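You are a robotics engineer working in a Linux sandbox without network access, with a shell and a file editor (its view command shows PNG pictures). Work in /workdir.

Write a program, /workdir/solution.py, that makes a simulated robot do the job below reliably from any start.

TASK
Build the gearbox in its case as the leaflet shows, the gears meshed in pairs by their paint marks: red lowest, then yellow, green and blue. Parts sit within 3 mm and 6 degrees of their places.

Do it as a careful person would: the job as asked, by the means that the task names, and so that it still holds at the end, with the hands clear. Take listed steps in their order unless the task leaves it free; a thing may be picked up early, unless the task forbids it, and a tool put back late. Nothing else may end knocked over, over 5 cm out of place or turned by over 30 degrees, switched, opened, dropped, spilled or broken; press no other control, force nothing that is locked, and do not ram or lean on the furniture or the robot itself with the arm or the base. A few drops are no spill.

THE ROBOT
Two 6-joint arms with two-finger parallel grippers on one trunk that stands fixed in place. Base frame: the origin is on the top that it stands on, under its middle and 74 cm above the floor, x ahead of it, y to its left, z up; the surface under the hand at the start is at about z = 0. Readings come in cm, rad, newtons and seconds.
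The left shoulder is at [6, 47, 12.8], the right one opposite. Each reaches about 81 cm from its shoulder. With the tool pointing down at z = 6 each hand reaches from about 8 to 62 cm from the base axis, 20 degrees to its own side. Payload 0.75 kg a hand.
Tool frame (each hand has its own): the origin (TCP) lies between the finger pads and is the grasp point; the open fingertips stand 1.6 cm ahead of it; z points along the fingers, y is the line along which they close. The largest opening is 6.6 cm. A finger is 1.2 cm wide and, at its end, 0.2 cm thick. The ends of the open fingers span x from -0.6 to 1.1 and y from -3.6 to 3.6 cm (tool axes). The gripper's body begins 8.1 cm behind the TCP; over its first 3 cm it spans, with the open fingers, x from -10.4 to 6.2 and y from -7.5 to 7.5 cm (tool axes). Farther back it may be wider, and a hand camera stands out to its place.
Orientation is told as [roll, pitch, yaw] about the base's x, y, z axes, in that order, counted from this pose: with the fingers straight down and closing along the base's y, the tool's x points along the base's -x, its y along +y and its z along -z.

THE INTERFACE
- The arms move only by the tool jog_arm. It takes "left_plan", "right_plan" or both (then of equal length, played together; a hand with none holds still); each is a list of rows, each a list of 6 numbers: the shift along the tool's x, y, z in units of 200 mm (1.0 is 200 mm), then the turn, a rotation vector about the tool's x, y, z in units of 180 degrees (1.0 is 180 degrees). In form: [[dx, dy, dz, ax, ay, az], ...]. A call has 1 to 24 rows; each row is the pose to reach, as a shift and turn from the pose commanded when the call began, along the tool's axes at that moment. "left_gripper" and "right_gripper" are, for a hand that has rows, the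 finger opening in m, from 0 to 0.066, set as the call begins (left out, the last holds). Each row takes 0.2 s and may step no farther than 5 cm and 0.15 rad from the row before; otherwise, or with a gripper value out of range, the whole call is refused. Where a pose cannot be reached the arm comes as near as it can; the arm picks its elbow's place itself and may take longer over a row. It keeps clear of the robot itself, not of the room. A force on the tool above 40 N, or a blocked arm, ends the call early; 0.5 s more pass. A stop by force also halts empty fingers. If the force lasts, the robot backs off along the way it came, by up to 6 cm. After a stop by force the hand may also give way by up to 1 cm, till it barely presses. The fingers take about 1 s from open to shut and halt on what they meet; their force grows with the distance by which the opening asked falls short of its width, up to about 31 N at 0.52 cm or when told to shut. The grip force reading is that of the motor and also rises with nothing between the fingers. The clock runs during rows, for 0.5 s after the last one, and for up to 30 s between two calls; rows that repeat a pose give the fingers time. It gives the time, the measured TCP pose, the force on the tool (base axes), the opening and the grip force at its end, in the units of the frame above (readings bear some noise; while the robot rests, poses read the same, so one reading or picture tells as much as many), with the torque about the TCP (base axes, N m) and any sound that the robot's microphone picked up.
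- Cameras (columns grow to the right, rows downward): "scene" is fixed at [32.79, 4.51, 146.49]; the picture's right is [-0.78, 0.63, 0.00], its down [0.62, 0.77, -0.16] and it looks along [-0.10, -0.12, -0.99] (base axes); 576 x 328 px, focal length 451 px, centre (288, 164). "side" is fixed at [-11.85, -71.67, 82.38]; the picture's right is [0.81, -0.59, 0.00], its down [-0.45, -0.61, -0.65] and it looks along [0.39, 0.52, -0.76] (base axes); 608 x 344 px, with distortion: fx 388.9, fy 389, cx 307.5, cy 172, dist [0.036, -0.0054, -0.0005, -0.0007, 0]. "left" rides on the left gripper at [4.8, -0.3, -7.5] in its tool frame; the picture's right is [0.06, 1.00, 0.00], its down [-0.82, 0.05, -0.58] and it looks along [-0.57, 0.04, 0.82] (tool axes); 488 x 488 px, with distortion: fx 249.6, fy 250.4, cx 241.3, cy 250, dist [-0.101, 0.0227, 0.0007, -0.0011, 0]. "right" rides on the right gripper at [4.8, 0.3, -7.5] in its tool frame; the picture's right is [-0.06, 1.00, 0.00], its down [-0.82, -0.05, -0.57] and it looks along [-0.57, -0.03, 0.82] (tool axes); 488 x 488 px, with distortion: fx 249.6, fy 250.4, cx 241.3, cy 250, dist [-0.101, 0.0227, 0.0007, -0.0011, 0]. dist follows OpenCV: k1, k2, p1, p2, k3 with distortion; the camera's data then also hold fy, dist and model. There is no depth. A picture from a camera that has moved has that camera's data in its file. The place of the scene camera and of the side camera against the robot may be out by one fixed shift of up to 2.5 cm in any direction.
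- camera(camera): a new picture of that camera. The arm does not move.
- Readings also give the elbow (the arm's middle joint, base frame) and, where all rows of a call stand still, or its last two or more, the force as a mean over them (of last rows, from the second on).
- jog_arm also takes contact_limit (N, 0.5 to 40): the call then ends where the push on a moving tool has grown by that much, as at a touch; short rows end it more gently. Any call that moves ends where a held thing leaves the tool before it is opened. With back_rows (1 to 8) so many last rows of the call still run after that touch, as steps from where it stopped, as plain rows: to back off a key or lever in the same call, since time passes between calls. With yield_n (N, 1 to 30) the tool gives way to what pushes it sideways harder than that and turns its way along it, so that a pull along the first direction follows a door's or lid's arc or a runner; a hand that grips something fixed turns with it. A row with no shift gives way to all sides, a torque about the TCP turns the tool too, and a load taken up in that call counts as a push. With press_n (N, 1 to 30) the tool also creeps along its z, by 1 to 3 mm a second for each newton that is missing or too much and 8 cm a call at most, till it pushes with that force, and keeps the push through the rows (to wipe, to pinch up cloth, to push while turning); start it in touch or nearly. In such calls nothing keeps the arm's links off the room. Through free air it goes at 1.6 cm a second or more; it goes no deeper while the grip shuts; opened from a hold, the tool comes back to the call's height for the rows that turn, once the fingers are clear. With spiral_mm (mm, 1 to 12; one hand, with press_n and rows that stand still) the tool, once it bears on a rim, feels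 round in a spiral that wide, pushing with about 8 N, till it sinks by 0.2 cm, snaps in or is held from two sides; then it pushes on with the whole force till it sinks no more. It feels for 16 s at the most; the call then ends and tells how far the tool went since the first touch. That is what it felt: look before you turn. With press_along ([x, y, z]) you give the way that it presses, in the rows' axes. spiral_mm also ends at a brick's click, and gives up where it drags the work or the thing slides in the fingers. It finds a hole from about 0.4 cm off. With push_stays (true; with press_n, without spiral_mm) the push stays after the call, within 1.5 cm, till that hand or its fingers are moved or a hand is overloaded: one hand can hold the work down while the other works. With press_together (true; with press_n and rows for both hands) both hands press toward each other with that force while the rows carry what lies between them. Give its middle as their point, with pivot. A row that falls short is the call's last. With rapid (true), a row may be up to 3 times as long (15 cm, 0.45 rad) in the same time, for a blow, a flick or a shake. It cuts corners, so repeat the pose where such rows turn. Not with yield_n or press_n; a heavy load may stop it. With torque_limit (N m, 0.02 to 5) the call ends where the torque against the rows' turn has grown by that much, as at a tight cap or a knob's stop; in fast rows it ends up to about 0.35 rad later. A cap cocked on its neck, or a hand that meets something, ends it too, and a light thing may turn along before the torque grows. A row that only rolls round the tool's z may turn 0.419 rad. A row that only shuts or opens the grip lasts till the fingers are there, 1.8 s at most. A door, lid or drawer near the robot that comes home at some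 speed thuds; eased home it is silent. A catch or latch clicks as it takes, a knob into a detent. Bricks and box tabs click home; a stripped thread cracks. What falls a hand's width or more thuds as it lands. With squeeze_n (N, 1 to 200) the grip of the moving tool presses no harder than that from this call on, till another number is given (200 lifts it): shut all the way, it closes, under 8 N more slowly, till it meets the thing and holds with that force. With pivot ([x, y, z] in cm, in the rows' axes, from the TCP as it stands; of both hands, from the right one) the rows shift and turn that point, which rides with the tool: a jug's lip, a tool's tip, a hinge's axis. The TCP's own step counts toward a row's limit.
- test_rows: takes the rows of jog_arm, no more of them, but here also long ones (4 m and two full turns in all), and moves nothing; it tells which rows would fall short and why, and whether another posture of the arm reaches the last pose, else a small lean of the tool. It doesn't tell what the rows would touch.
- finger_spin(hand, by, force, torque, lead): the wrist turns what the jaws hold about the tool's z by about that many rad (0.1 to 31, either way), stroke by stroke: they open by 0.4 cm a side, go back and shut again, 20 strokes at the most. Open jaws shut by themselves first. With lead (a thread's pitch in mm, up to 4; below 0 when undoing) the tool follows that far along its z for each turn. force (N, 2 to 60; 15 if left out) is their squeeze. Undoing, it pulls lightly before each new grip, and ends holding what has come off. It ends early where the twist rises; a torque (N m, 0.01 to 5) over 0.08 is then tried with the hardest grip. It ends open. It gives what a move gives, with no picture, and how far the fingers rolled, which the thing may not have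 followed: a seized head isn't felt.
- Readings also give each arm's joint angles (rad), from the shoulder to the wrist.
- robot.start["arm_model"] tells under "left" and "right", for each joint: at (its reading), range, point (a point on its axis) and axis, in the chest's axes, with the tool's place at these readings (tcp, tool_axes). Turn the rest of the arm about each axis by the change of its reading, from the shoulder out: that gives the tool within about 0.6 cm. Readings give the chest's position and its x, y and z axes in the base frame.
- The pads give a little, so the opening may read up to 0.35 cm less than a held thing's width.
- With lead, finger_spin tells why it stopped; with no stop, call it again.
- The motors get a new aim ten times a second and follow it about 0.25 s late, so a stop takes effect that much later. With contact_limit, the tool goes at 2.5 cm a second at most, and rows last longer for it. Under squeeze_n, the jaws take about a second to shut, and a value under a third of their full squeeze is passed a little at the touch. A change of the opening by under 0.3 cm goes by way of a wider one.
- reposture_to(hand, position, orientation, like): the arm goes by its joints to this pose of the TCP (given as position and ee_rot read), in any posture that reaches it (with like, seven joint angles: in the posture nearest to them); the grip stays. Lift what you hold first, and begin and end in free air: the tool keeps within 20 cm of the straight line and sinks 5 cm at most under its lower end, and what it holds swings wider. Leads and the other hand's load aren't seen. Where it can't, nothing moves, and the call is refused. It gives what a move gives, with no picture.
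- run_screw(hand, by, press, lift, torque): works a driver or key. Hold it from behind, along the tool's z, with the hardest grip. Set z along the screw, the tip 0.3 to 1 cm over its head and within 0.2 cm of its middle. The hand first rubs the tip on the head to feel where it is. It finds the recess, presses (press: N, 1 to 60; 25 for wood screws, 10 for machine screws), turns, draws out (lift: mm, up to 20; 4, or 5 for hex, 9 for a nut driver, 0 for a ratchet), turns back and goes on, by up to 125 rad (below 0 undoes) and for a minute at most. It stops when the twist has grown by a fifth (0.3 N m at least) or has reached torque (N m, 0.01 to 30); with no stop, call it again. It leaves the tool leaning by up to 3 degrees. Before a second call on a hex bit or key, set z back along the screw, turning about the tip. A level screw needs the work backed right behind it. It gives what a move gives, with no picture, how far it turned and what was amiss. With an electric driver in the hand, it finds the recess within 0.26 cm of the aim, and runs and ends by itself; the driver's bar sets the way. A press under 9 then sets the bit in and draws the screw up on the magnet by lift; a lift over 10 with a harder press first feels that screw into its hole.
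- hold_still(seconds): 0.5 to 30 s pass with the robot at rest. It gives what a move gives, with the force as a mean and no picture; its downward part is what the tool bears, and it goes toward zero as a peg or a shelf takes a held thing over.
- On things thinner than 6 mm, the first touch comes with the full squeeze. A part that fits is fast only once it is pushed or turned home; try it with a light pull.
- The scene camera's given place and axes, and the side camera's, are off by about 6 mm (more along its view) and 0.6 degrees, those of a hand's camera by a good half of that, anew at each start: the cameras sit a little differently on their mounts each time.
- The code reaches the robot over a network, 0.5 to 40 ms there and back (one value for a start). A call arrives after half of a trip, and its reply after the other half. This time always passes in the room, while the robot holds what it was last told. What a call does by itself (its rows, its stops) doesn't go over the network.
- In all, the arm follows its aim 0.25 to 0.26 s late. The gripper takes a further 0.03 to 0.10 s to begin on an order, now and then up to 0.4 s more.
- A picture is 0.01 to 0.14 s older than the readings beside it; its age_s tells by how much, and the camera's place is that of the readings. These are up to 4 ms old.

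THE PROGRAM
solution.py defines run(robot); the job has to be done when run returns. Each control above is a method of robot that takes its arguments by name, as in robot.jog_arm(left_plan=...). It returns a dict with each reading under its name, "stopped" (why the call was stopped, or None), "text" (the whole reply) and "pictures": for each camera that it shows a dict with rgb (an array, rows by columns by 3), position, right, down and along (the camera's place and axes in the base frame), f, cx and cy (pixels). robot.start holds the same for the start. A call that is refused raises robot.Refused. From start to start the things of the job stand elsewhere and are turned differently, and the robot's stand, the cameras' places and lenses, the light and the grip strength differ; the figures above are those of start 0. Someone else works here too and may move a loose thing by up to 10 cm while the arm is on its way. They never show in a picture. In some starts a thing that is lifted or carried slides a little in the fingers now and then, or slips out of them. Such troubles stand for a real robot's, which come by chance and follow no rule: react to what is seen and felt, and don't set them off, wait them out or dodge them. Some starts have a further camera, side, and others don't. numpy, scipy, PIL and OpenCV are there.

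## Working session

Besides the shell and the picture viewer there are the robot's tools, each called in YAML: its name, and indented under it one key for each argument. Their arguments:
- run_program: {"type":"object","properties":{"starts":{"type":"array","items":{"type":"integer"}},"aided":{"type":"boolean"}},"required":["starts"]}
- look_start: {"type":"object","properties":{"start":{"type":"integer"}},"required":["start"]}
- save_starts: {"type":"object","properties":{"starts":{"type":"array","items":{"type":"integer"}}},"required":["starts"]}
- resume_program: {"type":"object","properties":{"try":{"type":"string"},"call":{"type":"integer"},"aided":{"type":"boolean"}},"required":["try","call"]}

Start 0 reads:
clock: 0.0
left_position: [28.74, 1.46, 22.99]
left_ee_rot: [0.019, 0.01, -0.009]
left_wrist_force: [0.9, 1.1, -0.1]
left_torque: [0.03, 0.02, 0.02]
left_width: 6.61
left_finger_force: 0.0
left_joint angles: [1.108, 0.663, 0.0, 0.562, 0.0, 1.941, 1.098]
left_elbow: [16.32, 26.31, 32.81]
right_position: [35.89, -28.92, 23.26]
right_ee_rot: [-0.01, 0.012, 0.006]
right_wrist_force: [0.5, 0.7, 0.4]
right_torque: [0.0, 0.02, 0.0]
right_width: 6.61
right_finger_force: 0.0
right_joint angles: [0.545, -0.024, 0.0, 1.585, -0.002, 1.597, 0.541]
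right_elbow: [10.49, -44.3, 42.9]
chest position: [0.0, 0.0, 12.79]
chest axes: [[1.0, 0.0004, 0.0], [-0.0004, 1.0, 0.0], [0.0, 0.0, 1.0]]
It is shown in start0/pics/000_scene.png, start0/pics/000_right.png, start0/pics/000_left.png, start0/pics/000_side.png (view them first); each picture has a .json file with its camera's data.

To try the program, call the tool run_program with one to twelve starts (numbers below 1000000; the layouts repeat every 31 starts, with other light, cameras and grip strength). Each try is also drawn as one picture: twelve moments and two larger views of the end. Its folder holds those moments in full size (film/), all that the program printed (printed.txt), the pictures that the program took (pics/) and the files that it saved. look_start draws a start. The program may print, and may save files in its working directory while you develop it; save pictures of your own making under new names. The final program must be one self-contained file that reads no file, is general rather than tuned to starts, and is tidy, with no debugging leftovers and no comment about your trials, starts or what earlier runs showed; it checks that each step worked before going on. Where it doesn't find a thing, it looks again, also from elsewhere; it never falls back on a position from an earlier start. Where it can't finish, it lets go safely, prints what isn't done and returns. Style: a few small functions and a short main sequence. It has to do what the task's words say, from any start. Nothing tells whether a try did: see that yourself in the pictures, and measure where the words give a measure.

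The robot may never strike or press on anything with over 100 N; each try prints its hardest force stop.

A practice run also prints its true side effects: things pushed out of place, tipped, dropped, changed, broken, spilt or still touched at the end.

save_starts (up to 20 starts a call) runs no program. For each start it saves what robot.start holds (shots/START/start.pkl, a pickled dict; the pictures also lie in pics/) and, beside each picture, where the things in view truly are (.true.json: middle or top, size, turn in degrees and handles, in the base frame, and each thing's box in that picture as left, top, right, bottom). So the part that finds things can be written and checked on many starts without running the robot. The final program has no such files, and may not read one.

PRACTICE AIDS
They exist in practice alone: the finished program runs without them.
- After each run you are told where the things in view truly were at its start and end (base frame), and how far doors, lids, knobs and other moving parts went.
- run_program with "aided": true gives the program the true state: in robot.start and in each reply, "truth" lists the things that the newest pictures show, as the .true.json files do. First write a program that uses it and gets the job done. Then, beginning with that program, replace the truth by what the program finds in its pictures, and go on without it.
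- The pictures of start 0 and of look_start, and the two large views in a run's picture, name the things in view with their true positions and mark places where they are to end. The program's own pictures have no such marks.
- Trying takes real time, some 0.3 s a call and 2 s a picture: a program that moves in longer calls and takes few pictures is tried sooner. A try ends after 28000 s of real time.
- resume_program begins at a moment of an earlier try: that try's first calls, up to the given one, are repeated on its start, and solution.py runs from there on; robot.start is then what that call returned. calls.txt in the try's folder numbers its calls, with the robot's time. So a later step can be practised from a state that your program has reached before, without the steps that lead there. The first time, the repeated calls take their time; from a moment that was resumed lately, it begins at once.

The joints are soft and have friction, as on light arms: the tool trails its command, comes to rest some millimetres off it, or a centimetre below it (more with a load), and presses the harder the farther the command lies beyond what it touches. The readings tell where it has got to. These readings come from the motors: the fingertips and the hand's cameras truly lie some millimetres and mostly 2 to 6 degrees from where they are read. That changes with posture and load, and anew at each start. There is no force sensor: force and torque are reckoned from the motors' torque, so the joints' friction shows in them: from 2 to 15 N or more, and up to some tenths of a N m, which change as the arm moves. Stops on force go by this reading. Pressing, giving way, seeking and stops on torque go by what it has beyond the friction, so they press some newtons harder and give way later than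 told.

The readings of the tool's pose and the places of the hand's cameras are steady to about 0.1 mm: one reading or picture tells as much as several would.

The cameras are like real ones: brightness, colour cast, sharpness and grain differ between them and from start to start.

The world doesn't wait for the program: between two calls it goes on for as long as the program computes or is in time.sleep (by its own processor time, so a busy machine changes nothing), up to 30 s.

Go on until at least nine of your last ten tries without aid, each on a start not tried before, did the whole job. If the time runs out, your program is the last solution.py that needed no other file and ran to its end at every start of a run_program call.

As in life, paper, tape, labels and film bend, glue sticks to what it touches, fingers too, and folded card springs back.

```bash
cd /workdir; ls -laR . | head -60; nproc; free -g; python3 -c "import cv2, scipy, numpy; print(cv2.__version__, scipy.__version__, numpy.__version__)"; pip list 2>/dev/null
```

```text
.:
total 16
drwxr-xr-x  4 agent agent 4096 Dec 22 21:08 .
drwxr-xr-x 22 root  root  4096 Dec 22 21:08 ..
drwxr-xr-x  2 agent agent 4096 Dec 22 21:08 pics
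drwxr-xr-x  3 agent agent 4096 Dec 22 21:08 start0

./pics:
total 8
drwxr-xr-x 2 agent agent 4096 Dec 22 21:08 .
drwxr-xr-x 4 agent agent 4096 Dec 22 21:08 ..

./start0:
total 12
drwxr-xr-x 3 agent agent 4096 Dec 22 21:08 .
drwxr-xr-x 4 agent agent 4096 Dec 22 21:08 ..
drwxr-xr-x 2 agent agent 4096 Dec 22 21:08 pics

./start0/pics:
total 1312
drwxr-xr-x 2 agent agent   4096 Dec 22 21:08 .
drwxr-xr-x 3 agent agent   4096 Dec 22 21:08 ..
-rw-r--r-- 1 agent agent    266 Jan  1  1970 000_left.json
-rw-r--r-- 1 agent agent 319776 Jan  1  1970 000_left.png
-rw-r--r-- 1 agent agent    275 Jan  1  1970 000_right.json
-rw-r--r-- 1 agent agent 334712 Jan  1  1970 000_right.png
-rw-r--r-- 1 agent agent    195 Jan  1  1970 000_scene.json
-rw-r--r-- 1 agent agent 345369 Jan  1  1970 000_scene.png
-rw-r--r-- 1 agent agent    275 Jan  1  1970 000_side.json
-rw-r--r-- 1 agent agent 309282 Jan  1  1970 000_side.png
2
               total        used        free      shared  buff/cache   available
Mem:               3           0           3           0           0           3
Swap:              0           0           0
4.12.0 1.16.1 2.3.5
```

View /workdir/start0/pics/000_scene.png

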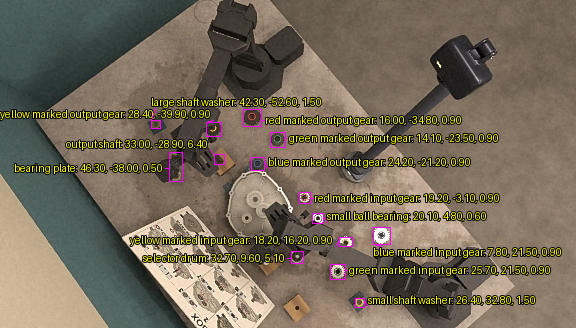

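View /workdir/start0/pics/000_right.png

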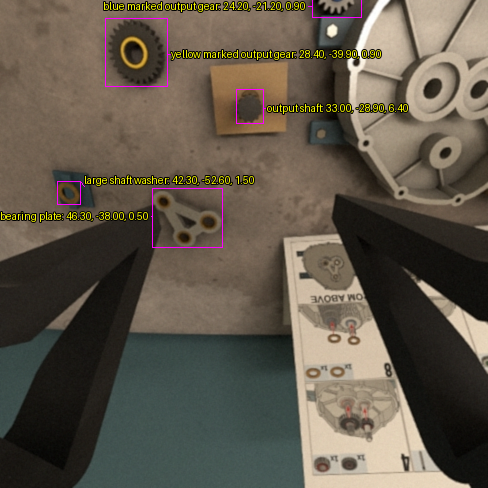

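View /workdir/start0/pics/000_left.png

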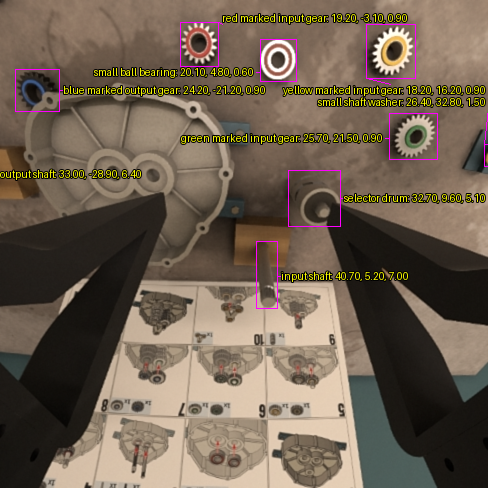

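View /workdir/start0/pics/000_side.png

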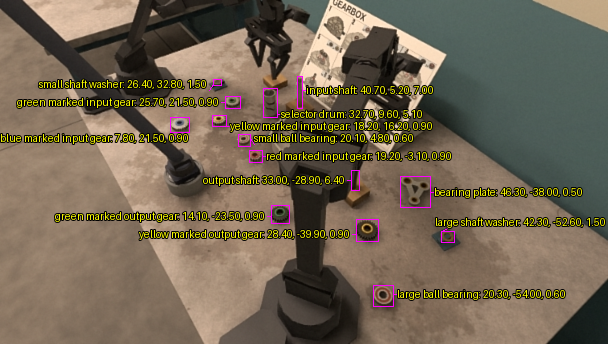

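save_starts:
  starts: [0,1,2,3,4,5,6,7,8,9,10,11,12,13,14,15,16,17,18,19]

```text
shots/0: start.pkl, pics/000_scene.true.json, pics/000_right.true.json, pics/000_left.true.json, pics/000_side.true.json
shots/1: start.pkl, pics/000_scene.true.json, pics/000_right.true.json, pics/000_left.true.json, pics/000_side.true.json
shots/2: start.pkl, pics/000_scene.true.json, pics/000_right.true.json, pics/000_left.true.json, pics/000_side.true.json
shots/3: start.pkl, pics/000_scene.true.json, pics/000_right.true.json, pics/000_left.true.json, pics/000_side.true.json
shots/4: start.pkl, pics/000_scene.true.json, pics/000_right.true.json, pics/000_left.true.json, pics/000_side.true.json
shots/5: start.pkl, pics/000_scene.true.json, pics/000_right.true.json, pics/000_left.true.json, pics/000_side.true.json
shots/6: start.pkl, pics/000_scene.true.json, pics/000_right.true.json, pics/000_left.true.json, pics/000_side.true.json
shots/7: start.pkl, pics/000_scene.true.json, pics/000_right.true.json, pics/000_left.true.json, pics/000_side.true.json
shots/8: start.pkl, pics/000_scene.true.json, pics/000_right.true.json, pics/000_left.true.json, pics/000_side.true.json
shots/9: start.pkl, pics/000_scene.true.json, pics/000_right.true.json, pics/000_left.true.json, pics/000_side.true.json
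shots/10: start.pkl, pics/000_scene.true.json, pics/000_right.true.json, pics/000_left.true.json, pics/000_side.true.json
shots/11: start.pkl, pics/000_scene.true.json, pics/000_right.true.json, pics/000_left.true.json, pics/000_side.true.json
shots/12: start.pkl, pics/000_scene.true.json, pics/000_right.true.json, pics/000_left.true.json, pics/000_side.true.json
shots/13: start.pkl, pics/000_scene.true.json, pics/000_right.true.json, pics/000_left.true.json, pics/000_side.true.json
shots/14: start.pkl, pics/000_scene.true.json, pics/000_right.true.json, pics/000_left.true.json, pics/000_side.true.json
shots/15: start.pkl, pics/000_scene.true.json, pics/000_right.true.json, pics/000_left.true.json, pics/000_side.true.json
shots/16: start.pkl, pics/000_scene.true.json, pics/000_right.true.json, pics/000_left.true.json, pics/000_side.true.json
shots/17: start.pkl, pics/000_scene.true.json, pics/000_right.true.json, pics/000_left.true.json, pics/000_side.true.json
shots/18: start.pkl, pics/000_scene.true.json, pics/000_right.true.json, pics/000_left.true.json, pics/000_side.true.json
shots/19: start.pkl, pics/000_scene.true.json, pics/000_right.true.json, pics/000_left.true.json, pics/000_side.true.json
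```

```bash
cd /workdir; cat start0/pics/*.json; ls -R shots | head -40; cat shots/0/pics/*scene*.true.json; python3 --version; which gcc g++ cc
```

```text
{"position": [24.0, 1.0, 30.49], "right": [-0.0512, 0.9985, 0.0214], "down": [0.8228, 0.03, 0.5676], "along": [0.5661, 0.0466, -0.823], "f": 249.6, "cx": 241.3, "cy": 250.0, "fy": 250.4, "dist": [-0.101, 0.0227, 0.0007, -0.0011, 0], "model": "radial", "age_s": 0.04}{"position": [31.14, -28.57, 30.73], "right": [0.056, 0.9984, -0.0097], "down": [0.8243, -0.0408, 0.5647], "along": [0.5635, -0.0395, -0.8252], "f": 249.6, "cx": 241.3, "cy": 250.0, "fy": 250.4, "dist": [-0.101, 0.0227, 0.0007, -0.0011, 0], "model": "radial", "age_s": 0.038}{"position": [32.79, 4.51, 146.49], "right": [-0.7794, 0.6265, 0.0], "down": [0.6184, 0.7694, -0.1599], "along": [-0.1002, -0.1246, -0.9871], "f": 450.6, "cx": 288.0, "cy": 164.0, "age_s": 0.101}{"position": [-11.85, -71.67, 82.38], "right": [0.8062, -0.5917, 0.0], "down": [-0.4493, -0.6122, -0.6506], "along": [0.385, 0.5245, -0.7594], "f": 388.9, "cx": 307.5, "cy": 172.0, "fy": 389.0, "dist": [0.036, -0.0054, -0.0005, -0.0007, 0], "model": "radial", "age_s": 0.064}shots:
0
1
10
11
12
13
14
15
16
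17
18
19
2
3
4
5
6
7
8
9

shots/0:
pics
start.pkl

shots/0/pics:
000_left.json
000_left.png
000_left.true.json
000_right.json
000_right.png
000_right.true.json
000_scene.json
000_scene.png
000_scene.true.json
000_side.json
000_side.png
000_side.true.json

{"time_s": 0.0, "things": [{"name": "small ball bearing", "centre": [20.1, 4.8, 0.6], "size": [3.5, 3.5, 1.1], "yaw": 76.0, "tilt": 0, "foot_top_z": [0.0, 1.1], "box": [312, 213, 323, 223]}, {"name": "input shaft", "centre": [40.7, 5.2, 7.0], "size": [1.5, 1.5, 13.2], "yaw": -89.0, "tilt": 0, "foot_top_z": [0.4, 13.6]}, {"name": "red marked input gear", "centre": [19.2, -3.1, 0.9], "size": [3.5, 3.5, 1.7], "yaw": -32.0, "tilt": 0, "foot_top_z": [0.0, 1.7], "box": [299, 192, 310, 203]}, {"name": "yellow marked input gear", "centre": [18.2, 16.2, 0.9], "size": [4.1, 4.1, 1.7], "yaw": -136.0, "tilt": 0, "foot_top_z": [0.0, 1.7], "box": [339, 237, 352, 246]}, {"name": "green marked input gear", "centre": [25.7, 21.5, 0.9], "size": [4.7, 4.7, 1.7], "yaw": 75.0, "tilt": 0, "foot_top_z": [0.0, 1.7], "box": [330, 264, 345, 279]}, {"name": "blue marked input gear", "centre": [7.8, 21.5, 0.9], "size": [5.3, 5.3, 1.7], "yaw": -61.0, "tilt": 0, "foot_top_z": [0.0, 1.7], "box": [373, 227, 390, 244]}, {"name": "small shaft washer", "centre": [26.4, 32.8, 1.5], "size": [2.7, 2.7, 0.2], "yaw": -92.0, "tilt": 0, "foot_top_z": [1.4, 1.6], "box": [355, 298, 364, 307]}, {"name": "large ball bearing", "centre": [20.3, -54.0, 0.6], "size": [4.0, 4.0, 1.1], "yaw": 87.0, "tilt": 0, "foot_top_z": [0.0, 1.1]}, {"name": "output shaft", "centre": [33.0, -28.9, 6.4], "size": [1.7, 1.7, 12.0], "yaw": -89.0, "tilt": 0, "foot_top_z": [0.4, 12.4], "box": [214, 154, 224, 164]}, {"name": "red marked output gear", "centre": [16.0, -34.8, 0.9], "size": [5.9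, 5.9, 1.7], "yaw": 20.0, "tilt": 0, "foot_top_z": [0.0, 1.7], "box": [243, 109, 261, 126]}, {"name": "yellow marked output gear", "centre": [28.4, -39.9, 0.9], "size": [5.3, 5.3, 1.7], "yaw": 45.0, "tilt": 0, "foot_top_z": [0.0, 1.7], "box": [206, 122, 221, 136]}, {"name": "green marked output gear", "centre": [14.1, -23.5, 0.9], "size": [4.7, 4.7, 1.7], "yaw": 168.0, "tilt": 0, "foot_top_z": [0.0, 1.7], "box": [270, 132, 285, 147]}, {"name": "blue marked output gear", "centre": [24.2, -21.2, 0.9], "size": [4.1, 4.1, 1.7], "yaw": 103.0, "tilt": 0, "foot_top_z": [0.0, 1.7], "box": [251, 157, 264, 170]}, {"name": "large shaft washer", "centre": [42.3, -52.6, 1.5], "size": [2.9, 2.9, 0.2], "yaw": -99.0, "tilt": 0, "foot_top_z": [1.4, 1.6], "box": [151, 120, 160, 128]}, {"name": "selector drum", "centre": [32.7, 9.6, 5.1], "size": [3.8, 3.8, 10.2], "yaw": 167.0, "tilt": 0, "foot_top_z": [0.0, 10.2], "box": [291, 251, 303, 263]}, {"name": "bearing plate", "centre": [46.3, -38.0, 0.5], "size": [7.7, 8.7, 0.9], "yaw": 122.0, "tilt": 0, "foot_top_z": [0.0, 0.9], "box": [169, 152, 182, 181]}]}Python 3.13.15which: no gcc in (/usr/local/sbin:/usr/local/bin:/usr/sbin:/usr/bin:/sbin:/bin)
which: no g++ in (/usr/local/sbin:/usr/local/bin:/usr/sbin:/usr/bin:/sbin:/bin)
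which: no cc in (/usr/local/sbin:/usr/local/bin:/usr/sbin:/usr/bin:/sbin:/bin)
```

```bash
cd /workdir; python3 -c "
import pickle,numpy as np
d=pickle.load(open('shots/0/start.pkl','rb'))
for k,v in d.items():
    if k=='pictures':
        for c,p in v.items():
            print(c,{a:(b if a!='rgb' else b.shape) for a,b in p.items()})
    else: print(k,repr(v))
"
python3 -c "
import pkgutil
print([m.name for m in pkgutil.iter_modules() if 'site-packages' in str(m.module_finder.path)])"
lscpu | head -30
python3 - <<'E'
import cv2,numpy as np
ims=[cv2.imread(f'/workdir/shots/{i}/pics/000_scene.png') for i in range(12)]
print([i.shape for i in ims])
ims=[cv2.resize(i,(576,328)) for i in ims]
cv2.imwrite('/workdir/pics/m_scene.png',np.vstack([np.hstack(ims[i*3:i*3+3]) for i in range(4)]))
E
```

```text
stopped None
text 'clock: 0.0\nleft_position: [28.74, 1.46, 22.99]\nleft_ee_rot: [0.019, 0.01, -0.009]\nleft_wrist_force: [0.9, 1.1, -0.1]\nleft_torque: [0.03, 0.02, 0.02]\nleft_width: 6.61\nleft_finger_force: 0.0\nleft_joint angles: [1.108, 0.663, 0.0, 0.562, 0.0, 1.941, 1.098]\nleft_elbow: [16.32, 26.31, 32.81]\nright_position: [35.89, -28.92, 23.26]\nright_ee_rot: [-0.01, 0.012, 0.006]\nright_wrist_force: [0.5, 0.7, 0.4]\nright_torque: [0.0, 0.02, 0.0]\nright_width: 6.61\nright_finger_force: 0.0\nright_joint angles: [0.545, -0.024, 0.0, 1.585, -0.002, 1.597, 0.541]\nright_elbow: [10.49, -44.3, 42.9]\nchest position: [0.0, 0.0, 12.79]\nchest axes: [[1.0, 0.0004, 0.0], [-0.0004, 1.0, 0.0], [0.0, 0.0, 1.0]]'
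clock 0.0
left_position [28.74, 1.46, 22.99]
left_ee_rot [0.019, 0.01, -0.009]
left_wrist_force [0.9, 1.1, -0.1]
left_torque [0.03, 0.02, 0.02]
left_width 6.61
left_finger_force 0.0
left_joint angles [1.108, 0.663, 0.0, 0.562, 0.0, 1.941, 1.098]
left_elbow [16.32, 26.31, 32.81]
right_position [35.89, -28.92, 23.26]
right_ee_rot [-0.01, 0.012, 0.006]
right_wrist_force [0.5, 0.7, 0.4]
right_torque [0.0, 0.02, 0.0]
right_width 6.61
right_finger_force 0.0
right_joint angles [0.545, -0.024, 0.0, 1.585, -0.002, 1.597, 0.541]
right_elbow [10.49, -44.3, 42.9]
chest position [0.0, 0.0, 12.79]
chest axes [[1.0, 0.0004, 0.0], [-0.0004, 1.0, 0.0], [0.0, 0.0, 1.0]]
scene {'position': array([ 32.79,   4.51, 146.49]), 'right': array([-0.7794,  0.6265,  0.    ]), 'down': array([ 0.6184,  0.7694, -0.1599]), 'along': array([-0.1002, -0.1246, -0.9871]), 'f': 450.6, 'cx': 288.0, 'cy': 164.0, 'age_s': 0.101, 'rgb': (328, 576, 3)}
right {'position': array([ 31.14, -28.57,  30.73]), 'right': array([ 0.056 ,  0.9984, -0.0097]), 'down': array([ 0.8243, -0.0408,  0.5647]), 'along': array([ 0.5635, -0.0395, -0.8252]), 'f': 249.6, 'cx': 241.3, 'cy': 250.0, 'fy': 250.4, 'dist': array([-0.101 ,  0.0227,  0.0007, -0.0011,  0.    ]), 'model': 'radial', 'age_s': 0.038, 'rgb': (488, 488, 3)}
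left {'position': array([24.  ,  1.  , 30.49]), 'right': array([-0.0512,  0.9985,  0.0214]), 'down': array([0.8228, 0.03  , 0.5676]), 'along': array([ 0.5661,  0.0466, -0.823 ]), 'f': 249.6, 'cx': 241.3, 'cy': 250.0, 'fy': 250.4, 'dist': array([-0.101 ,  0.0227,  0.0007, -0.0011,  0.    ]), 'model': 'radial', 'age_s': 0.04, 'rgb': (488, 488, 3)}
side {'position': array([-11.85, -71.67,  82.38]), 'right': array([ 0.8062, -0.5917,  0.    ]), 'down': array([-0.4493, -0.6122, -0.6506]), 'along': array([ 0.385 ,  0.5245, -0.7594]), 'f': 388.9, 'cx': 307.5, 'cy': 172.0, 'fy': 389.0, 'dist': array([ 0.036 , -0.0054, -0.0005, -0.0007,  0.    ]), 'model': 'radial', 'age_s': 0.064, 'rgb': (344, 608, 3)}
arm_model {'left': {'at': [1.10776, 0.66305, 0.0, 0.5613, 0.0007, 1.94011, 1.09868], 'range': [[-3.05433, 3.05433], [-1.81514, 1.22173], [0.0, 0.0], [0.03491, 3.10669], [-3.05433, 3.05433], [-1.8326, 2.19911], [-3.05433, 3.05433]], 'point': [[6.0, 47.0, -4.8], [6.0, 47.0, 0.0], [6.0, 47.0, 0.0], [16.35, 26.28, 19.98], [24.75, 9.45, 26.77], [28.95, 1.04, 30.17], [28.84, 1.25, 19.7]], 'axis': [[0.0, 0.0, -1.0], [0.8947, 0.4467, 0.0], [0.0, 0.0, 0.0], [0.8947, 0.4467, 0.0], [-0.4202, 0.8415, -0.3396], [0.8948, 0.4465, -0.0007], [0.0108, -0.0201, 0.9997]], 'slides': [False, False, False, False, False, False, False], 'tcp': [28.74, 1.44, 10.2], 'tool_axes': [[-0.9999, 0.0084, 0.0102], [0.0086, 0.9998, 0.02], [-0.0101, 0.0201, -0.9997]]}, 'right': {'at': [0.54524, -0.02426, 0.0, 1.58476, -0.0014, 1.59785, 0.54035], 'range': [[-3.05433, 3.05433], [-1.81514, 1.22173], [0.0, 0.0], [0.03491, 3.10669], [-3.05433, 3.05433], [-1.8326, 2.19911], [-3.05433, 3.05433]], 'point': [[6.0, -47.0, -4.8], [6.0, -47.0, 0.0], [6.0, -47.0, 0.0], [10.47, -44.29, 30.14], [27.57, -33.92, 30.34], [36.12, -28.73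, 30.44], [35.98, -28.84, 19.97]], 'axis': [[0.0, 0.0, 1.0], [-0.5186, 0.855, 0.0], [0.0, 0.0, 0.0], [-0.5186, 0.855, 0.0], [0.855, 0.5186, 0.0102], [-0.5186, 0.855, -0.0015], [-0.0136, -0.01, -0.9999]], 'slides': [False, False, False, False, False, False, False], 'tcp': [35.85, -28.93, 10.47], 'tool_axes': [[-0.9999, -0.004, 0.0129], [-0.0041, 0.9999, -0.0099], [-0.0128, -0.01, -0.9999]]}}
['OpenGL', 'PIL', 'absl', 'etils', 'fsspec', 'glfw', 'importlib_resources', 'mujoco', 'numpy', 'scipy', 'typing_extensions', 'zipp']
[(328, 576, 3), (328, 576, 3), (328, 576, 3), (328, 576, 3), (328, 576, 3), (328, 576, 3), (328, 576, 3), (328, 576, 3), (328, 576, 3), (328, 576, 3), (328, 576, 3), (328, 576, 3)]bash: lscpu: command not found
```

View /workdir/pics/m_scene.png

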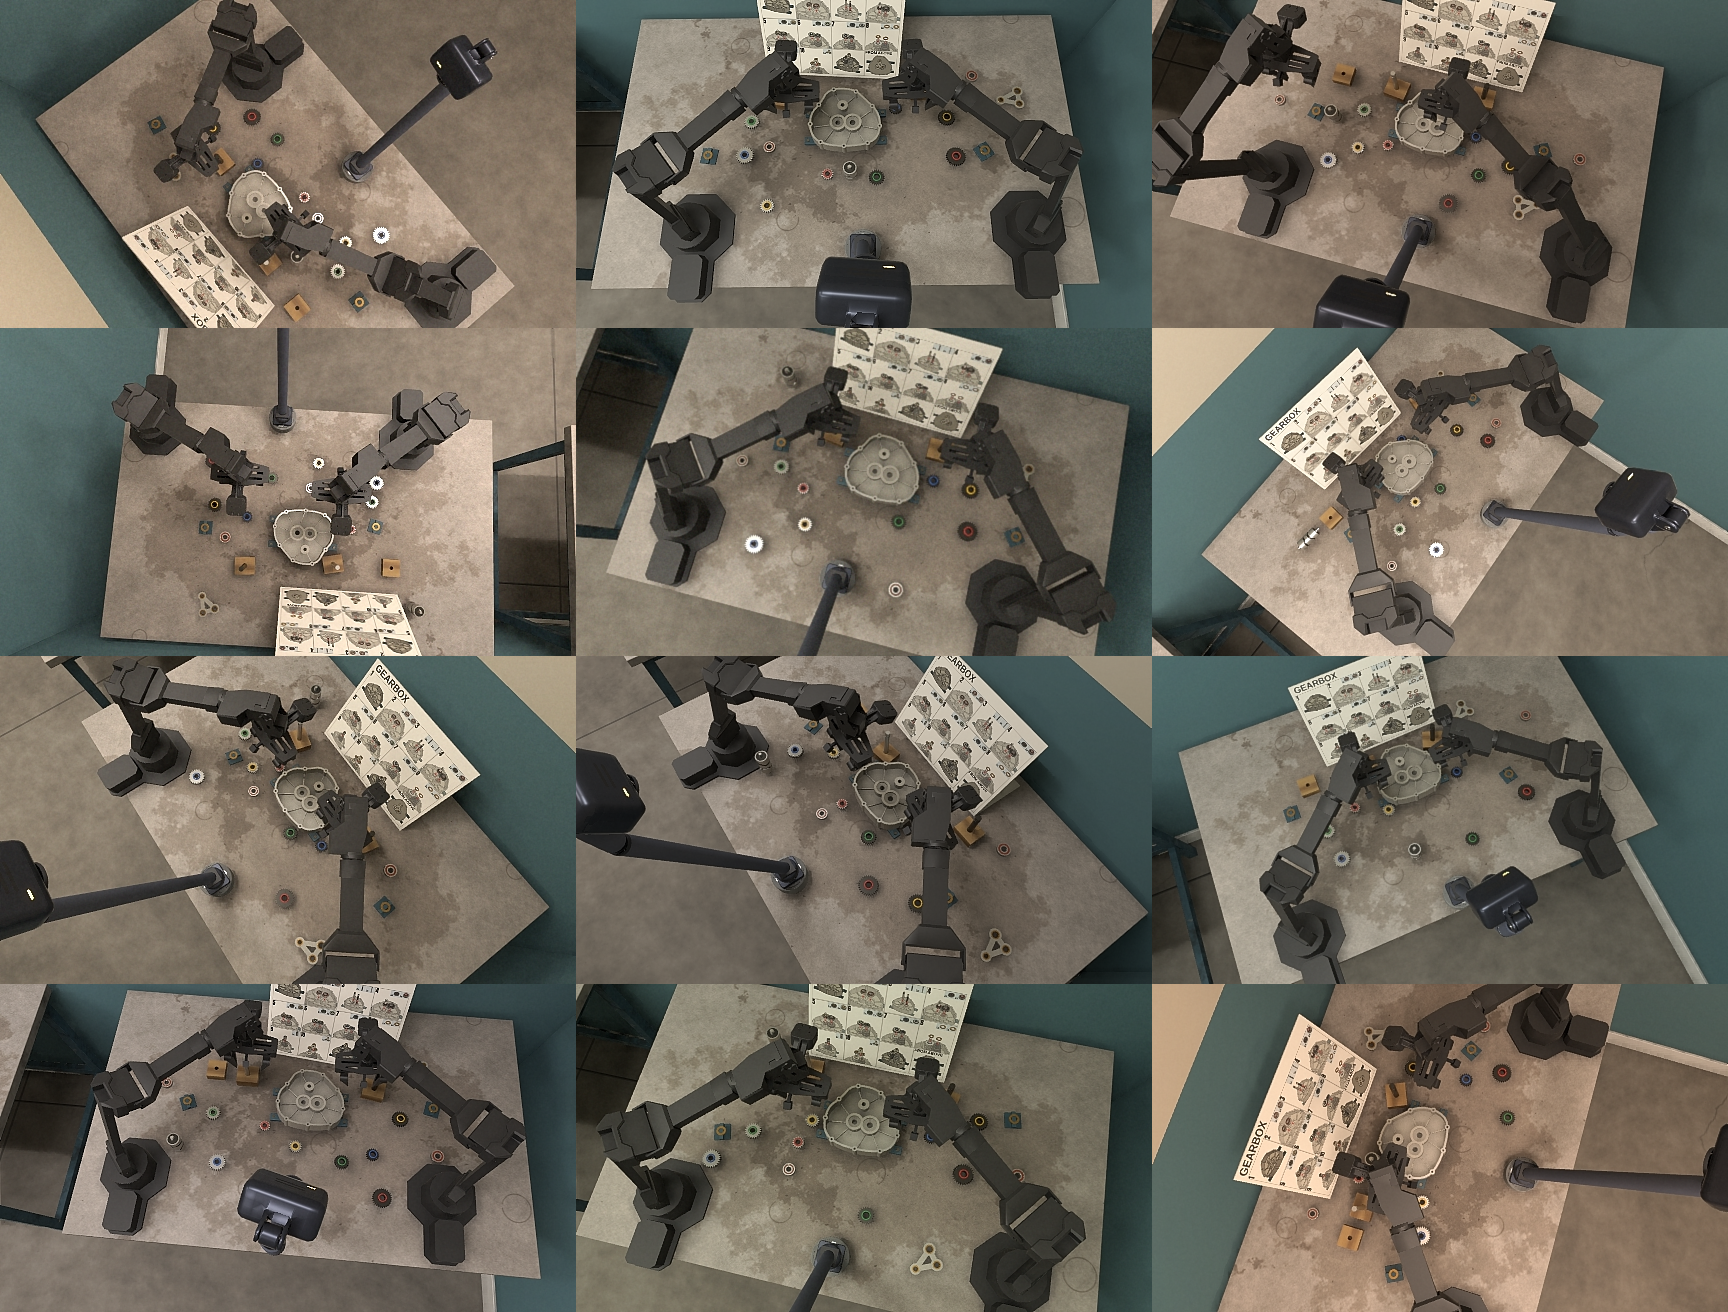

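save_starts:
  starts: [20,21,22,23,24,25,26,27,28,29,30,31,32,33,34,35,36,37,38,39]

```text
shots/20: start.pkl, pics/000_scene.true.json, pics/000_right.true.json, pics/000_left.true.json, pics/000_side.true.json
shots/21: start.pkl, pics/000_scene.true.json, pics/000_right.true.json, pics/000_left.true.json, pics/000_side.true.json
shots/22: start.pkl, pics/000_scene.true.json, pics/000_right.true.json, pics/000_left.true.json, pics/000_side.true.json
shots/23: start.pkl, pics/000_scene.true.json, pics/000_right.true.json, pics/000_left.true.json, pics/000_side.true.json
shots/24: start.pkl, pics/000_scene.true.json, pics/000_right.true.json, pics/000_left.true.json, pics/000_side.true.json
shots/25: start.pkl, pics/000_scene.true.json, pics/000_right.true.json, pics/000_left.true.json, pics/000_side.true.json
shots/26: start.pkl, pics/000_scene.true.json, pics/000_right.true.json, pics/000_left.true.json, pics/000_side.true.json
shots/27: start.pkl, pics/000_scene.true.json, pics/000_right.true.json, pics/000_left.true.json, pics/000_side.true.json
shots/28: start.pkl, pics/000_scene.true.json, pics/000_right.true.json, pics/000_left.true.json, pics/000_side.true.json
shots/29: start.pkl, pics/000_scene.true.json, pics/000_right.true.json, pics/000_left.true.json, pics/000_side.true.json
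shots/30: start.pkl, pics/000_scene.true.json, pics/000_right.true.json, pics/000_left.true.json, pics/000_side.true.json
shots/31: start.pkl, pics/000_scene.true.json, pics/000_right.true.json, pics/000_left.true.json, pics/000_side.true.json
shots/32: start.pkl, pics/000_scene.true.json, pics/000_right.true.json, pics/000_left.true.json, pics/000_side.true.json
shots/33: start.pkl, pics/000_scene.true.json, pics/000_right.true.json, pics/000_left.true.json, pics/000_side.true.json
shots/34: start.pkl, pics/000_scene.true.json, pics/000_right.true.json, pics/000_left.true.json, pics/000_side.true.json
shots/35: start.pkl, pics/000_scene.true.json, pics/000_right.true.json, pics/000_left.true.json, pics/000_side.true.json
shots/36: start.pkl, pics/000_scene.true.json, pics/000_right.true.json, pics/000_left.true.json, pics/000_side.true.json
shots/37: start.pkl, pics/000_scene.true.json, pics/000_right.true.json, pics/000_left.true.json, pics/000_side.true.json
shots/38: start.pkl, pics/000_scene.true.json, pics/000_right.true.json, pics/000_left.true.json, pics/000_side.true.json
shots/39: start.pkl, pics/000_scene.true.json, pics/000_right.true.json, pics/000_left.true.json, pics/000_side.true.json
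```

```bash
cd /workdir; mkdir -p dev; cat > dev/common.py <<'E'
import json,glob,pickle,numpy as np
def truth(s):
    T={}
    for f in glob.glob(f'/workdir/shots/{s}/pics/*.true.json'):
        for t in json.load(open(f))['things']:
            T[t['name']]=t
    return T
def start(s): return pickle.load(open(f'/workdir/shots/{s}/start.pkl','rb'))
E
cd dev; python3 - <<'E'
from common import *
import collections
R=collections.defaultdict(list)
for s in range(40):
    T=truth(s); d=start(s)
    for n,t in T.items(): R[n].append(t['centre']+t['size']+[t['tilt'],t['yaw']])
    t=T['selector drum']
    print(s,len(T),'drum',t['centre'],t['tilt'],t['yaw'],'in',T['input shaft']['centre'][:2],'out',T['output shaft']['centre'][:2],'L',d['left_position'],'R',d['right_position'],'side' in d['pictures'],d['pictures']['left']['f'], d['arm_model']['left']['point'][0])
for n,v in R.items():
    v=np.array(v); print(n,len(v),v.min(0),v.max(0))
print(set(k for s in range(40) for t in truth(s).values() for k in t))
E
```

```text
0 16 drum [32.7, 9.6, 5.1] 0 167.0 in [40.7, 5.2] out [33.0, -28.9] L [28.74, 1.46, 22.99] R [35.89, -28.92, 23.26] True 249.6 [6.0, 47.0, -4.8]
1 16 drum [21.4, 3.5, 5.1] 0 124.0 in [46.7, 26.8] out [49.1, -18.9] L [30.98, 17.07, 25.75] R [32.89, -12.51, 23.14] True 249.6 [6.0, 47.0, -4.8]
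2 16 drum [27.7, 34.6, 5.1] 0 125.0 in [41.9, 18.8] out [45.9, -8.9] L [26.9, 35.26, 32.78] R [28.72, -0.82, 22.93] True 249.6 [6.0, 47.0, -4.8]
3 16 drum [65.5, 49.6, 5.1] 0 -77.0 in [52.2, 21.1] out [54.7, -10.2] L [30.58, 17.85, 29.72] R [27.19, -9.43, 28.04] True 249.6 [6.0, 47.0, -4.8]
4 16 drum [53.5, 28.8, 5.1] 0 -124.0 in [40.9, 11.7] out [43.3, -20.1] L [33.83, 10.05, 23.06] R [34.06, -24.17, 23.24] True 249.6 [6.0, 47.0, -4.8]
5 16 drum [49.4, 46.8, 1.9] 90 -6.0 in [45.3, 26.4] out [48.8, -20.0] L [35.98, 21.16, 23.19] R [34.07, -8.74, 23.05] True 249.6 [6.0, 47.0, -4.8]
6 16 drum [60.9, 32.7, 5.1] 0 111.0 in [47.9, 23.8] out [44.2, -16.3] L [32.01, 14.9, 25.7] R [33.45, -10.85, 23.11] True 249.6 [6.0, 47.0, -4.8]
7 16 drum [11.2, 34.7, 5.1] 0 -155.0 in [45.9, 17.6] out [51.0, -18.2] L [27.31, 9.32, 28.38] R [31.47, -16.01, 23.18] True 249.6 [6.0, 47.0, -4.8]
8 16 drum [16.5, 7.8, 5.1] 0 -124.0 in [50.9, 11.5] out [51.7, -12.8] L [32.11, 14.8, 28.39] R [32.66, -13.11, 23.13] True 249.6 [6.0, 47.0, -4.8]
9 16 drum [14.4, 34.6, 5.1] 0 46.0 in [41.1, 16.3] out [39.6, -25.4] L [32.93, 12.6, 23.09] R [30.53, -17.64, 23.22] True 249.6 [6.0, 47.0, -4.8]
10 16 drum [56.7, 30.9, 5.1] 0 -72.0 in [50.9, 18.8] out [49.9, -21.9] L [32.68, 13.48, 27.27] R [32.43, -13.66, 23.15] True 249.6 [6.0, 47.0, -4.8]
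11 16 drum [42.3, 8.7, 5.1] 0 -89.0 in [41.5, 22.6] out [42.5, -12.1] L [32.76, 13.14, 23.12] R [31.19, -16.41, 23.17] True 249.6 [6.0, 47.0, -4.8]
12 16 drum [22.5, 43.4, 5.1] 0 82.0 in [43.9, 21.9] out [45.1, -16.4] L [28.3, 30.91, 31.6] R [39.46, -46.88, 20.19] True 249.6 [6.0, 47.0, -4.8]
13 16 drum [43.1, 13.5, 5.1] 0 -25.0 in [42.5, 21.5] out [42.1, -15.0] L [30.6, 17.75, 23.2] R [33.01, -12.16, 23.11] True 249.6 [6.0, 47.0, -4.8]
14 16 drum [36.3, 36.9, 5.1] 0 -14.0 in [49.3, 1.5] out [50.7, -32.2] L [34.82, 5.53, 22.93] R [27.81, -21.91, 32.2] True 249.6 [6.0, 47.0, -4.8]
15 16 drum [22.8, 11.0, 5.1] 0 -171.0 in [47.5, 16.8] out [48.3, -20.5] L [31.48, 16.01, 23.17] R [27.74, -7.62, 27.07] True 249.6 [6.0, 47.0, -4.8]
16 16 drum [66.7, 27.5, 5.1] 0 59.0 in [51.3, 12.3] out [53.8, -19.9] L [31.14, 16.74, 23.15] R [32.31, -13.86, 23.08] True 249.6 [6.0, 47.0, -4.8]
17 16 drum [29.7, 27.7, 5.1] 0 -55.0 in [38.1, 21.3] out [36.9, -6.4] L [27.98, 21.71, 29.46] R [39.47, -46.99, 20.21] True 249.6 [6.0, 47.0, -4.8]
18 16 drum [47.1, 35.4, 5.1] 0 43.0 in [46.7, 18.5] out [46.1, -16.9] L [34.39, 7.74, 23.01] R [29.22, -19.89, 30.84] True 249.6 [6.0, 47.0, -4.8]
19 16 drum [53.5, 31.7, 5.1] 0 66.0 in [40.0, 21.8] out [39.0, -18.8] L [33.76, 10.26, 23.09] R [36.07, -20.98, 23.17] True 249.6 [6.0, 47.0, -4.8]
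20 16 drum [59.5, 26.0, 5.1] 0 7.0 in [50.9, 15.3] out [50.2, -14.3] L [27.17, 9.92, 28.58] R [33.52, -10.68, 23.03] True 249.6 [6.0, 47.0, -4.8]
21 16 drum [53.0, 27.9, 5.1] 0 9.0 in [27.8, 27.7] out [39.6, -15.6] L [31.37, 16.22, 23.18] R [33.45, -10.99, 23.1] True 249.6 [6.0, 47.0, -4.8]
22 16 drum [32.9, 48.6, 5.1] 0 36.0 in [53.0, 10.8] out [53.3, -15.8] L [30.61, 17.66, 23.2] R [32.2, -14.48, 26.24] True 249.6 [6.0, 47.0, -4.8]
23 16 drum [61.3, 29.3, 5.1] 0 -90.0 in [53.6, 21.8] out [49.8, -17.9] L [30.72, 17.6, 23.19] R [31.79, -15.17, 26.98] True 249.6 [6.0, 47.0, -4.8]
24 16 drum [67.2, 29.2, 1.9] 90 -106.0 in [57.3, 20.9] out [53.3, -20.0] L [26.43, 11.73, 28.63] R [33.31, -11.36, 23.07] True 249.6 [6.0, 47.0, -4.8]
25 16 drum [40.2, 46.4, 5.1] 0 167.0 in [54.1, 16.1] out [50.9, -12.8] L [31.3, 16.42, 23.21] R [31.11, -16.65, 23.21] True 249.6 [6.0, 47.0, -4.8]
26 16 drum [23.3, 35.6, 5.1] 0 179.0 in [58.9, 20.1] out [47.2, -21.5] L [31.23, 16.66, 23.22] R [32.93, -12.5, 23.1] True 249.6 [6.0, 47.0, -4.8]
27 16 drum [39.9, -5.2, 5.1] 0 126.0 in [41.9, 7.7] out [44.2, -27.5] L [28.7, 2.58, 22.97] R [35.93, -29.4, 27.12] True 249.6 [6.0, 47.0, -4.8]
28 16 drum [24.5, 31.6, 5.1] 0 92.0 in [41.9, -3.6] out [44.2, -29.7] L [28.79, 1.05, 22.97] R [27.2, -37.99, 26.72] True 249.6 [6.0, 47.0, -4.8]
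29 16 drum [22.4, 22.2, 5.1] 0 -144.0 in [50.3, 0.3] out [51.0, -27.5] L [34.82, 5.41, 22.99] R [36.1, -20.94, 23.15] True 249.6 [6.0, 47.0, -4.8]
30 16 drum [28.5, 20.7, 5.1] 0 -94.0 in [36.5, 15.3] out [40.3, -18.1] L [33.0, 12.43, 23.09] R [32.3, -14.12, 26.27] True 249.6 [6.0, 47.0, -4.8]
31 16 drum [32.7, 9.6, 5.1] 0 167.0 in [40.7, 5.2] out [33.0, -28.9] L [28.73, 1.61, 22.98] R [32.1, -26.84, 28.07] True 249.6 [6.0, 47.0, -4.8]
32 16 drum [21.4, 3.5, 5.1] 0 124.0 in [46.7, 26.8] out [49.1, -18.9] L [31.95, 15.18, 28.37] R [27.35, -8.98, 28.5] True 249.6 [6.0, 47.0, -4.8]
33 16 drum [27.7, 34.6, 5.1] 0 125.0 in [41.9, 18.8] out [45.9, -8.9] L [29.15, 30.05, 31.98] R [28.72, -0.76, 22.96] True 249.6 [6.0, 47.0, -4.8]
34 16 drum [65.5, 49.6, 5.1] 0 -77.0 in [52.2, 21.1] out [54.7, -10.2] L [30.39, 18.1, 29.46] R [32.83, -12.81, 27.13] True 249.6 [6.0, 47.0, -4.8]
35 16 drum [53.5, 28.9, 5.1] 0 -124.0 in [40.9, 11.7] out [43.3, -20.1] L [33.3, 11.97, 27.25] R [29.44, -19.65, 29.27] True 249.6 [6.0, 47.0, -4.8]
36 16 drum [49.4, 46.9, 1.9] 90 -6.0 in [45.3, 26.4] out [48.8, -20.0] L [31.56, 15.84, 23.17] R [34.48, -7.07, 23.01] True 249.6 [6.0, 47.0, -4.8]
37 16 drum [60.9, 32.7, 5.1] 0 111.0 in [47.9, 23.7] out [44.2, -16.3] L [31.85, 15.25, 23.18] R [33.09, -11.98, 23.11] True 249.6 [6.0, 47.0, -4.8]
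38 16 drum [11.2, 34.7, 5.1] 0 -155.0 in [45.9, 17.6] out [51.0, -18.2] L [31.31, 16.35, 23.2] R [31.62, -15.71, 23.15] True 249.6 [6.0, 47.0, -4.8]
39 16 drum [16.5, 7.8, 5.1] 0 -124.0 in [50.9, 11.5] out [51.7, -12.8] L [31.95, 15.0, 23.15] R [31.97, -14.76, 23.19] True 249.6 [6.0, 47.0, -4.8]
small ball bearing 40 [   8.3   -4.5    0.6    3.5    3.5    1.1    0.  -176. ] [ 69.9  54.9   0.6   3.5   3.5   1.1   0.  170. ]
input shaft 40 [  27.8   -3.6    7.     1.5    1.5   13.2    0.  -127. ] [ 58.9  27.7   7.    1.5   1.5  13.2   0.  -58. ]
red marked input gear 40 [  18.4   -3.1    0.9    3.5    3.5    1.7    0.  -170. ] [ 45.8  27.4   0.9   3.5   3.5   1.7   0.  141. ]
yellow marked input gear 40 [  10.1   -6.7    0.9    4.1    4.1    1.7    0.  -170. ] [ 37.9  29.4   0.9   4.1   4.1   1.7   0.  178. ]
green marked input gear 40 [  19.8   12.2    0.9    4.7    4.7    1.7    0.  -124. ] [ 43.1  36.9   0.9   4.7   4.7   1.7   0.  150. ]
blue marked input gear 40 [   3.2   -0.5    0.9    5.3    5.3    1.7    0.  -176. ] [ 39.4  39.8   0.9   5.3   5.3   1.7   0.  179. ]
small shaft washer 40 [  20.7   16.3    1.5    2.7    2.7    0.2    0.  -126. ] [ 48.2  46.9   1.5   2.7   2.7   0.2   0.  -56. ]
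large ball bearing 40 [   0.7  -56.3    0.6    4.     4.     1.1    0.  -178. ] [ 56.8 -10.    0.6   4.    4.    1.1   0.  170. ]
output shaft 40 [  33.   -32.2    6.4    1.7    1.7   12.     0.  -112. ] [ 54.7  -6.4   6.4   1.7   1.7  12.    0.  -57. ]
red marked output gear 40 [   4.1  -38.4    0.9    5.9    5.9    1.7    0.  -165. ] [ 40.8  -6.4   0.9   5.9   5.9   1.7   0.  165. ]
yellow marked output gear 40 [  19.6  -46.2    0.9    5.3    5.3    1.7    0.  -171. ] [ 55.1 -17.3   0.9   5.3   5.3   1.7   0.  164. ]
green marked output gear 40 [   0.8  -29.4    0.9    4.7    4.7    1.7    0.  -168. ] [ 42.5   7.1   0.9   4.7   4.7   1.7   0.  168. ]
blue marked output gear 40 [  17.6  -30.8    0.9    4.1    4.1    1.7    0.  -132. ] [ 50.9   0.    0.9   4.1   4.1   1.7   0.  165. ]
large shaft washer 39 [  22.5  -56.3    1.5    2.9    2.9    0.2    0.  -125. ] [ 50.6 -25.8   1.5   2.9   2.9   0.2   0.  -52. ]
selector drum 40 [  11.2   -5.2    1.9    3.8    3.8   10.2    0.  -171. ] [ 67.2  49.6   5.1   3.8   3.8  10.2  90.  179. ]
bearing plate 40 [   4.2  -51.3    0.5    7.7    8.7    0.9    0.  -179. ] [ 68.8  -9.    0.5   7.7   8.7   0.9   0.  136. ]
shaft block 1 [ 50.3   0.3   1.5   7.    6.    3.    0.  -67. ] [ 50.3   0.3   1.5   7.    6.    3.    0.  -67. ]
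{'size', 'tilt', 'name', 'centre', 'box', 'yaw', 'foot_top_z'}
```

look_start:
  start: 5

```text
clock: 0.0
left_position: [35.98, 21.16, 23.19]
left_ee_rot: [0.012, 0.018, -0.002]
left_wrist_force: [-1.1, -0.3, 0.7]
left_torque: [0.04, 0.01, 0.02]
left_width: 6.59
left_finger_force: 0.0
left_joint angles: [0.71, 0.14, 0.0, 1.382, 0.002, 1.641, 0.707]
left_elbow: [13.61, 40.4, 41.7]
right_position: [34.07, -8.74, 23.05]
right_ee_rot: [-0.018, 0.014, 0.007]
right_wrist_force: [0.8, 0.2, 1.0]
right_torque: [0.02, -0.01, -0.02]
right_width: 6.59
right_finger_force: 0.1
right_joint angles: [0.937, 0.452, 0.0, 0.922, 0.002, 1.791, 0.929]
right_elbow: [16.88, -32.11, 37.2]
chest position: [0.0, -0.01, 12.81]
chest axes: [[1.0, 0.0, 0.0], [0.0, 1.0, 0.0], [0.0, 0.0, 1.0]]
pictures: runs/003_start5/pics/000_scene.png, runs/003_start5/pics/000_right.png, runs/003_start5/pics/000_left.png, runs/003_start5/pics/000_side.png
```

```bash
cd /workdir; python3 - <<'E'
import cv2,numpy as np
ims=[cv2.imread(f'/workdir/shots/{i}/pics/000_side.png') for i in range(12)]
print([i.shape for i in ims])
cv2.imwrite('/workdir/pics/m_side.png',np.vstack([np.hstack(ims[i*3:i*3+3]) for i in range(4)]))
E
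cd dev; python3 - <<'E'
from common import *
for s in range(0,40,3):
    d=start(s)
    print(s,[(c,p['f'],p['cx'],p['cy'],p.get('dist'),p['rgb'].shape) for c,p in d['pictures'].items() if c!='right'], d['pictures']['scene']['position'],d['pictures']['side']['position'], d['chest axes'][0])
E
```

```text
[(344, 608, 3), (344, 608, 3), (344, 608, 3), (344, 608, 3), (344, 608, 3), (344, 608, 3), (344, 608, 3), (344, 608, 3), (344, 608, 3), (344, 608, 3), (344, 608, 3), (344, 608, 3)]
0 [('scene', 450.6, 288.0, 164.0, None, (328, 576, 3)), ('left', 249.6, 241.3, 250.0, array([-0.101 ,  0.0227,  0.0007, -0.0011,  0.    ]), (488, 488, 3)), ('side', 388.9, 307.5, 172.0, array([ 0.036 , -0.0054, -0.0005, -0.0007,  0.    ]), (344, 608, 3))] [ 32.79   4.51 146.49] [-11.85 -71.67  82.38] [1.0, 0.0004, 0.0]
3 [('scene', 327.4, 288.0, 164.0, None, (328, 576, 3)), ('left', 249.6, 241.3, 250.0, array([-0.101 ,  0.0227,  0.0007, -0.0011,  0.    ]), (488, 488, 3)), ('side', 457.2, 307.5, 172.0, array([ 0.036 , -0.0054, -0.0005, -0.0007,  0.    ]), (344, 608, 3))] [ 41.29   3.48 120.65] [-47.18  89.83  98.4 ] [1.0, 0.0, 0.0]
6 [('scene', 334.7, 288.0, 164.0, None, (328, 576, 3)), ('left', 249.6, 241.3, 250.0, array([-0.101 ,  0.0227,  0.0007, -0.0011,  0.    ]), (488, 488, 3)), ('side', 396.7, 307.5, 172.0, array([ 0.036 , -0.0054, -0.0005, -0.0007,  0.    ]), (344, 608, 3))] [ 11.56 -19.64 105.44] [33.62 80.48 61.44] [1.0, 0.0004, 0.0]
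9 [('scene', 380.7, 288.0, 164.0, None, (328, 576, 3)), ('left', 249.6, 241.3, 250.0, array([-0.101 ,  0.0227,  0.0007, -0.0011,  0.    ]), (488, 488, 3)), ('side', 457.2, 307.5, 172.0, array([ 0.036 , -0.0054, -0.0005, -0.0007,  0.    ]), (344, 608, 3))] [-20.74  -2.28 115.96] [-68.89 -65.34 107.92] [1.0, 0.0, 0.0]
12 [('scene', 384.2, 288.0, 164.0, None, (328, 576, 3)), ('left', 249.6, 241.3, 250.0, array([-0.101 ,  0.0227,  0.0007, -0.0011,  0.    ]), (488, 488, 3)), ('side', 286.8, 307.5, 172.0, array([ 0.036 , -0.0054, -0.0005, -0.0007,  0.    ]), (344, 608, 3))] [  3.44 -10.78 110.82] [ 63.58 -49.51  89.42] [1.0, 0.0, 0.0]
15 [('scene', 330.8, 288.0, 164.0, None, (328, 576, 3)), ('left', 249.6, 241.3, 250.0, array([-0.101 ,  0.0227,  0.0007, -0.0011,  0.    ]), (488, 488, 3)), ('side', 352.9, 307.5, 172.0, array([ 0.036 , -0.0054, -0.0005, -0.0007,  0.    ]), (344, 608, 3))] [  8.   -30.71 106.45] [65.25 56.58 83.23] [1.0, 0.0, 0.0]
18 [('scene', 379.6, 288.0, 164.0, None, (328, 576, 3)), ('left', 249.6, 241.3, 250.0, array([-0.101 ,  0.0227,  0.0007, -0.0011,  0.    ]), (488, 488, 3)), ('side', 457.2, 307.5, 172.0, array([ 0.036 , -0.0054, -0.0005, -0.0007,  0.    ]), (344, 608, 3))] [  4.39  -1.13 119.08] [-49.11  94.03 147.56] [1.0, 0.0, 0.0]
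21 [('scene', 315.5, 288.0, 164.0, None, (328, 576, 3)), ('left', 249.6, 241.3, 250.0, array([-0.101 ,  0.0227,  0.0007, -0.0011,  0.    ]), (488, 488, 3)), ('side', 457.2, 307.5, 172.0, array([ 0.036 , -0.0054, -0.0005, -0.0007,  0.    ]), (344, 608, 3))] [ -0.88  -7.65 113.21] [-42.67 107.4  141.09] [1.0, 0.0004, 0.0]
24 [('scene', 327.6, 288.0, 164.0, None, (328, 576, 3)), ('left', 249.6, 241.3, 250.0, array([-0.101 ,  0.0227,  0.0007, -0.0011,  0.    ]), (488, 488, 3)), ('side', 410.2, 307.5, 172.0, array([ 0.036 , -0.0054, -0.0005, -0.0007,  0.    ]), (344, 608, 3))] [ 57.34  -4.05 116.2 ] [ -0.14 -68.5   91.28] [1.0, 0.0004, 0.0]
27 [('scene', 366.3, 288.0, 164.0, None, (328, 576, 3)), ('left', 249.6, 241.3, 250.0, array([-0.101 ,  0.0227,  0.0007, -0.0011,  0.    ]), (488, 488, 3)), ('side', 457.2, 307.5, 172.0, array([ 0.036 , -0.0054, -0.0005, -0.0007,  0.    ]), (344, 608, 3))] [  2.15 -20.69 116.43] [-32.28  55.22 119.46] [1.0, 0.0, 0.0]
30 [('scene', 340.2, 288.0, 164.0, None, (328, 576, 3)), ('left', 249.6, 241.3, 250.0, array([-0.101 ,  0.0227,  0.0007, -0.0011,  0.    ]), (488, 488, 3)), ('side', 457.2, 307.5, 172.0, array([ 0.036 , -0.0054, -0.0005, -0.0007,  0.    ]), (344, 608, 3))] [ 34.74  12.78 119.49] [-66.65 114.73 120.24] [1.0, 0.0, 0.0]
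33 [('scene', 381.8, 288.0, 164.0, None, (328, 576, 3)), ('left', 249.6, 241.3, 250.0, array([-0.101 ,  0.0227,  0.0007, -0.0011,  0.    ]), (488, 488, 3)), ('side', 373.5, 307.5, 172.0, array([ 0.036 , -0.0054, -0.0005, -0.0007,  0.    ]), (344, 608, 3))] [ -7.12  -5.84 114.6 ] [54.76 85.36 66.83] [1.0, 0.0, 0.0]
36 [('scene', 322.0, 288.0, 164.0, None, (328, 576, 3)), ('left', 249.6, 241.3, 250.0, array([-0.101 ,  0.0227,  0.0007, -0.0011,  0.    ]), (488, 488, 3)), ('side', 457.2, 307.5, 172.0, array([ 0.036 , -0.0054, -0.0005, -0.0007,  0.    ]), (344, 608, 3))] [  8.48  17.82 115.88] [ 42.15 116.04  94.28] [1.0, 0.0004, 0.0]
39 [('scene', 450.6, 288.0, 164.0, None, (328, 576, 3)), ('left', 249.6, 241.3, 250.0, array([-0.101 ,  0.0227,  0.0007, -0.0011,  0.    ]), (488, 488, 3)), ('side', 375.2, 307.5, 172.0, array([ 0.036 , -0.0054, -0.0005, -0.0007,  0.    ]), (344, 608, 3))] [ 63.4    7.96 148.1 ] [  4.37   0.47 114.24] [1.0, 0.0, 0.0]
```

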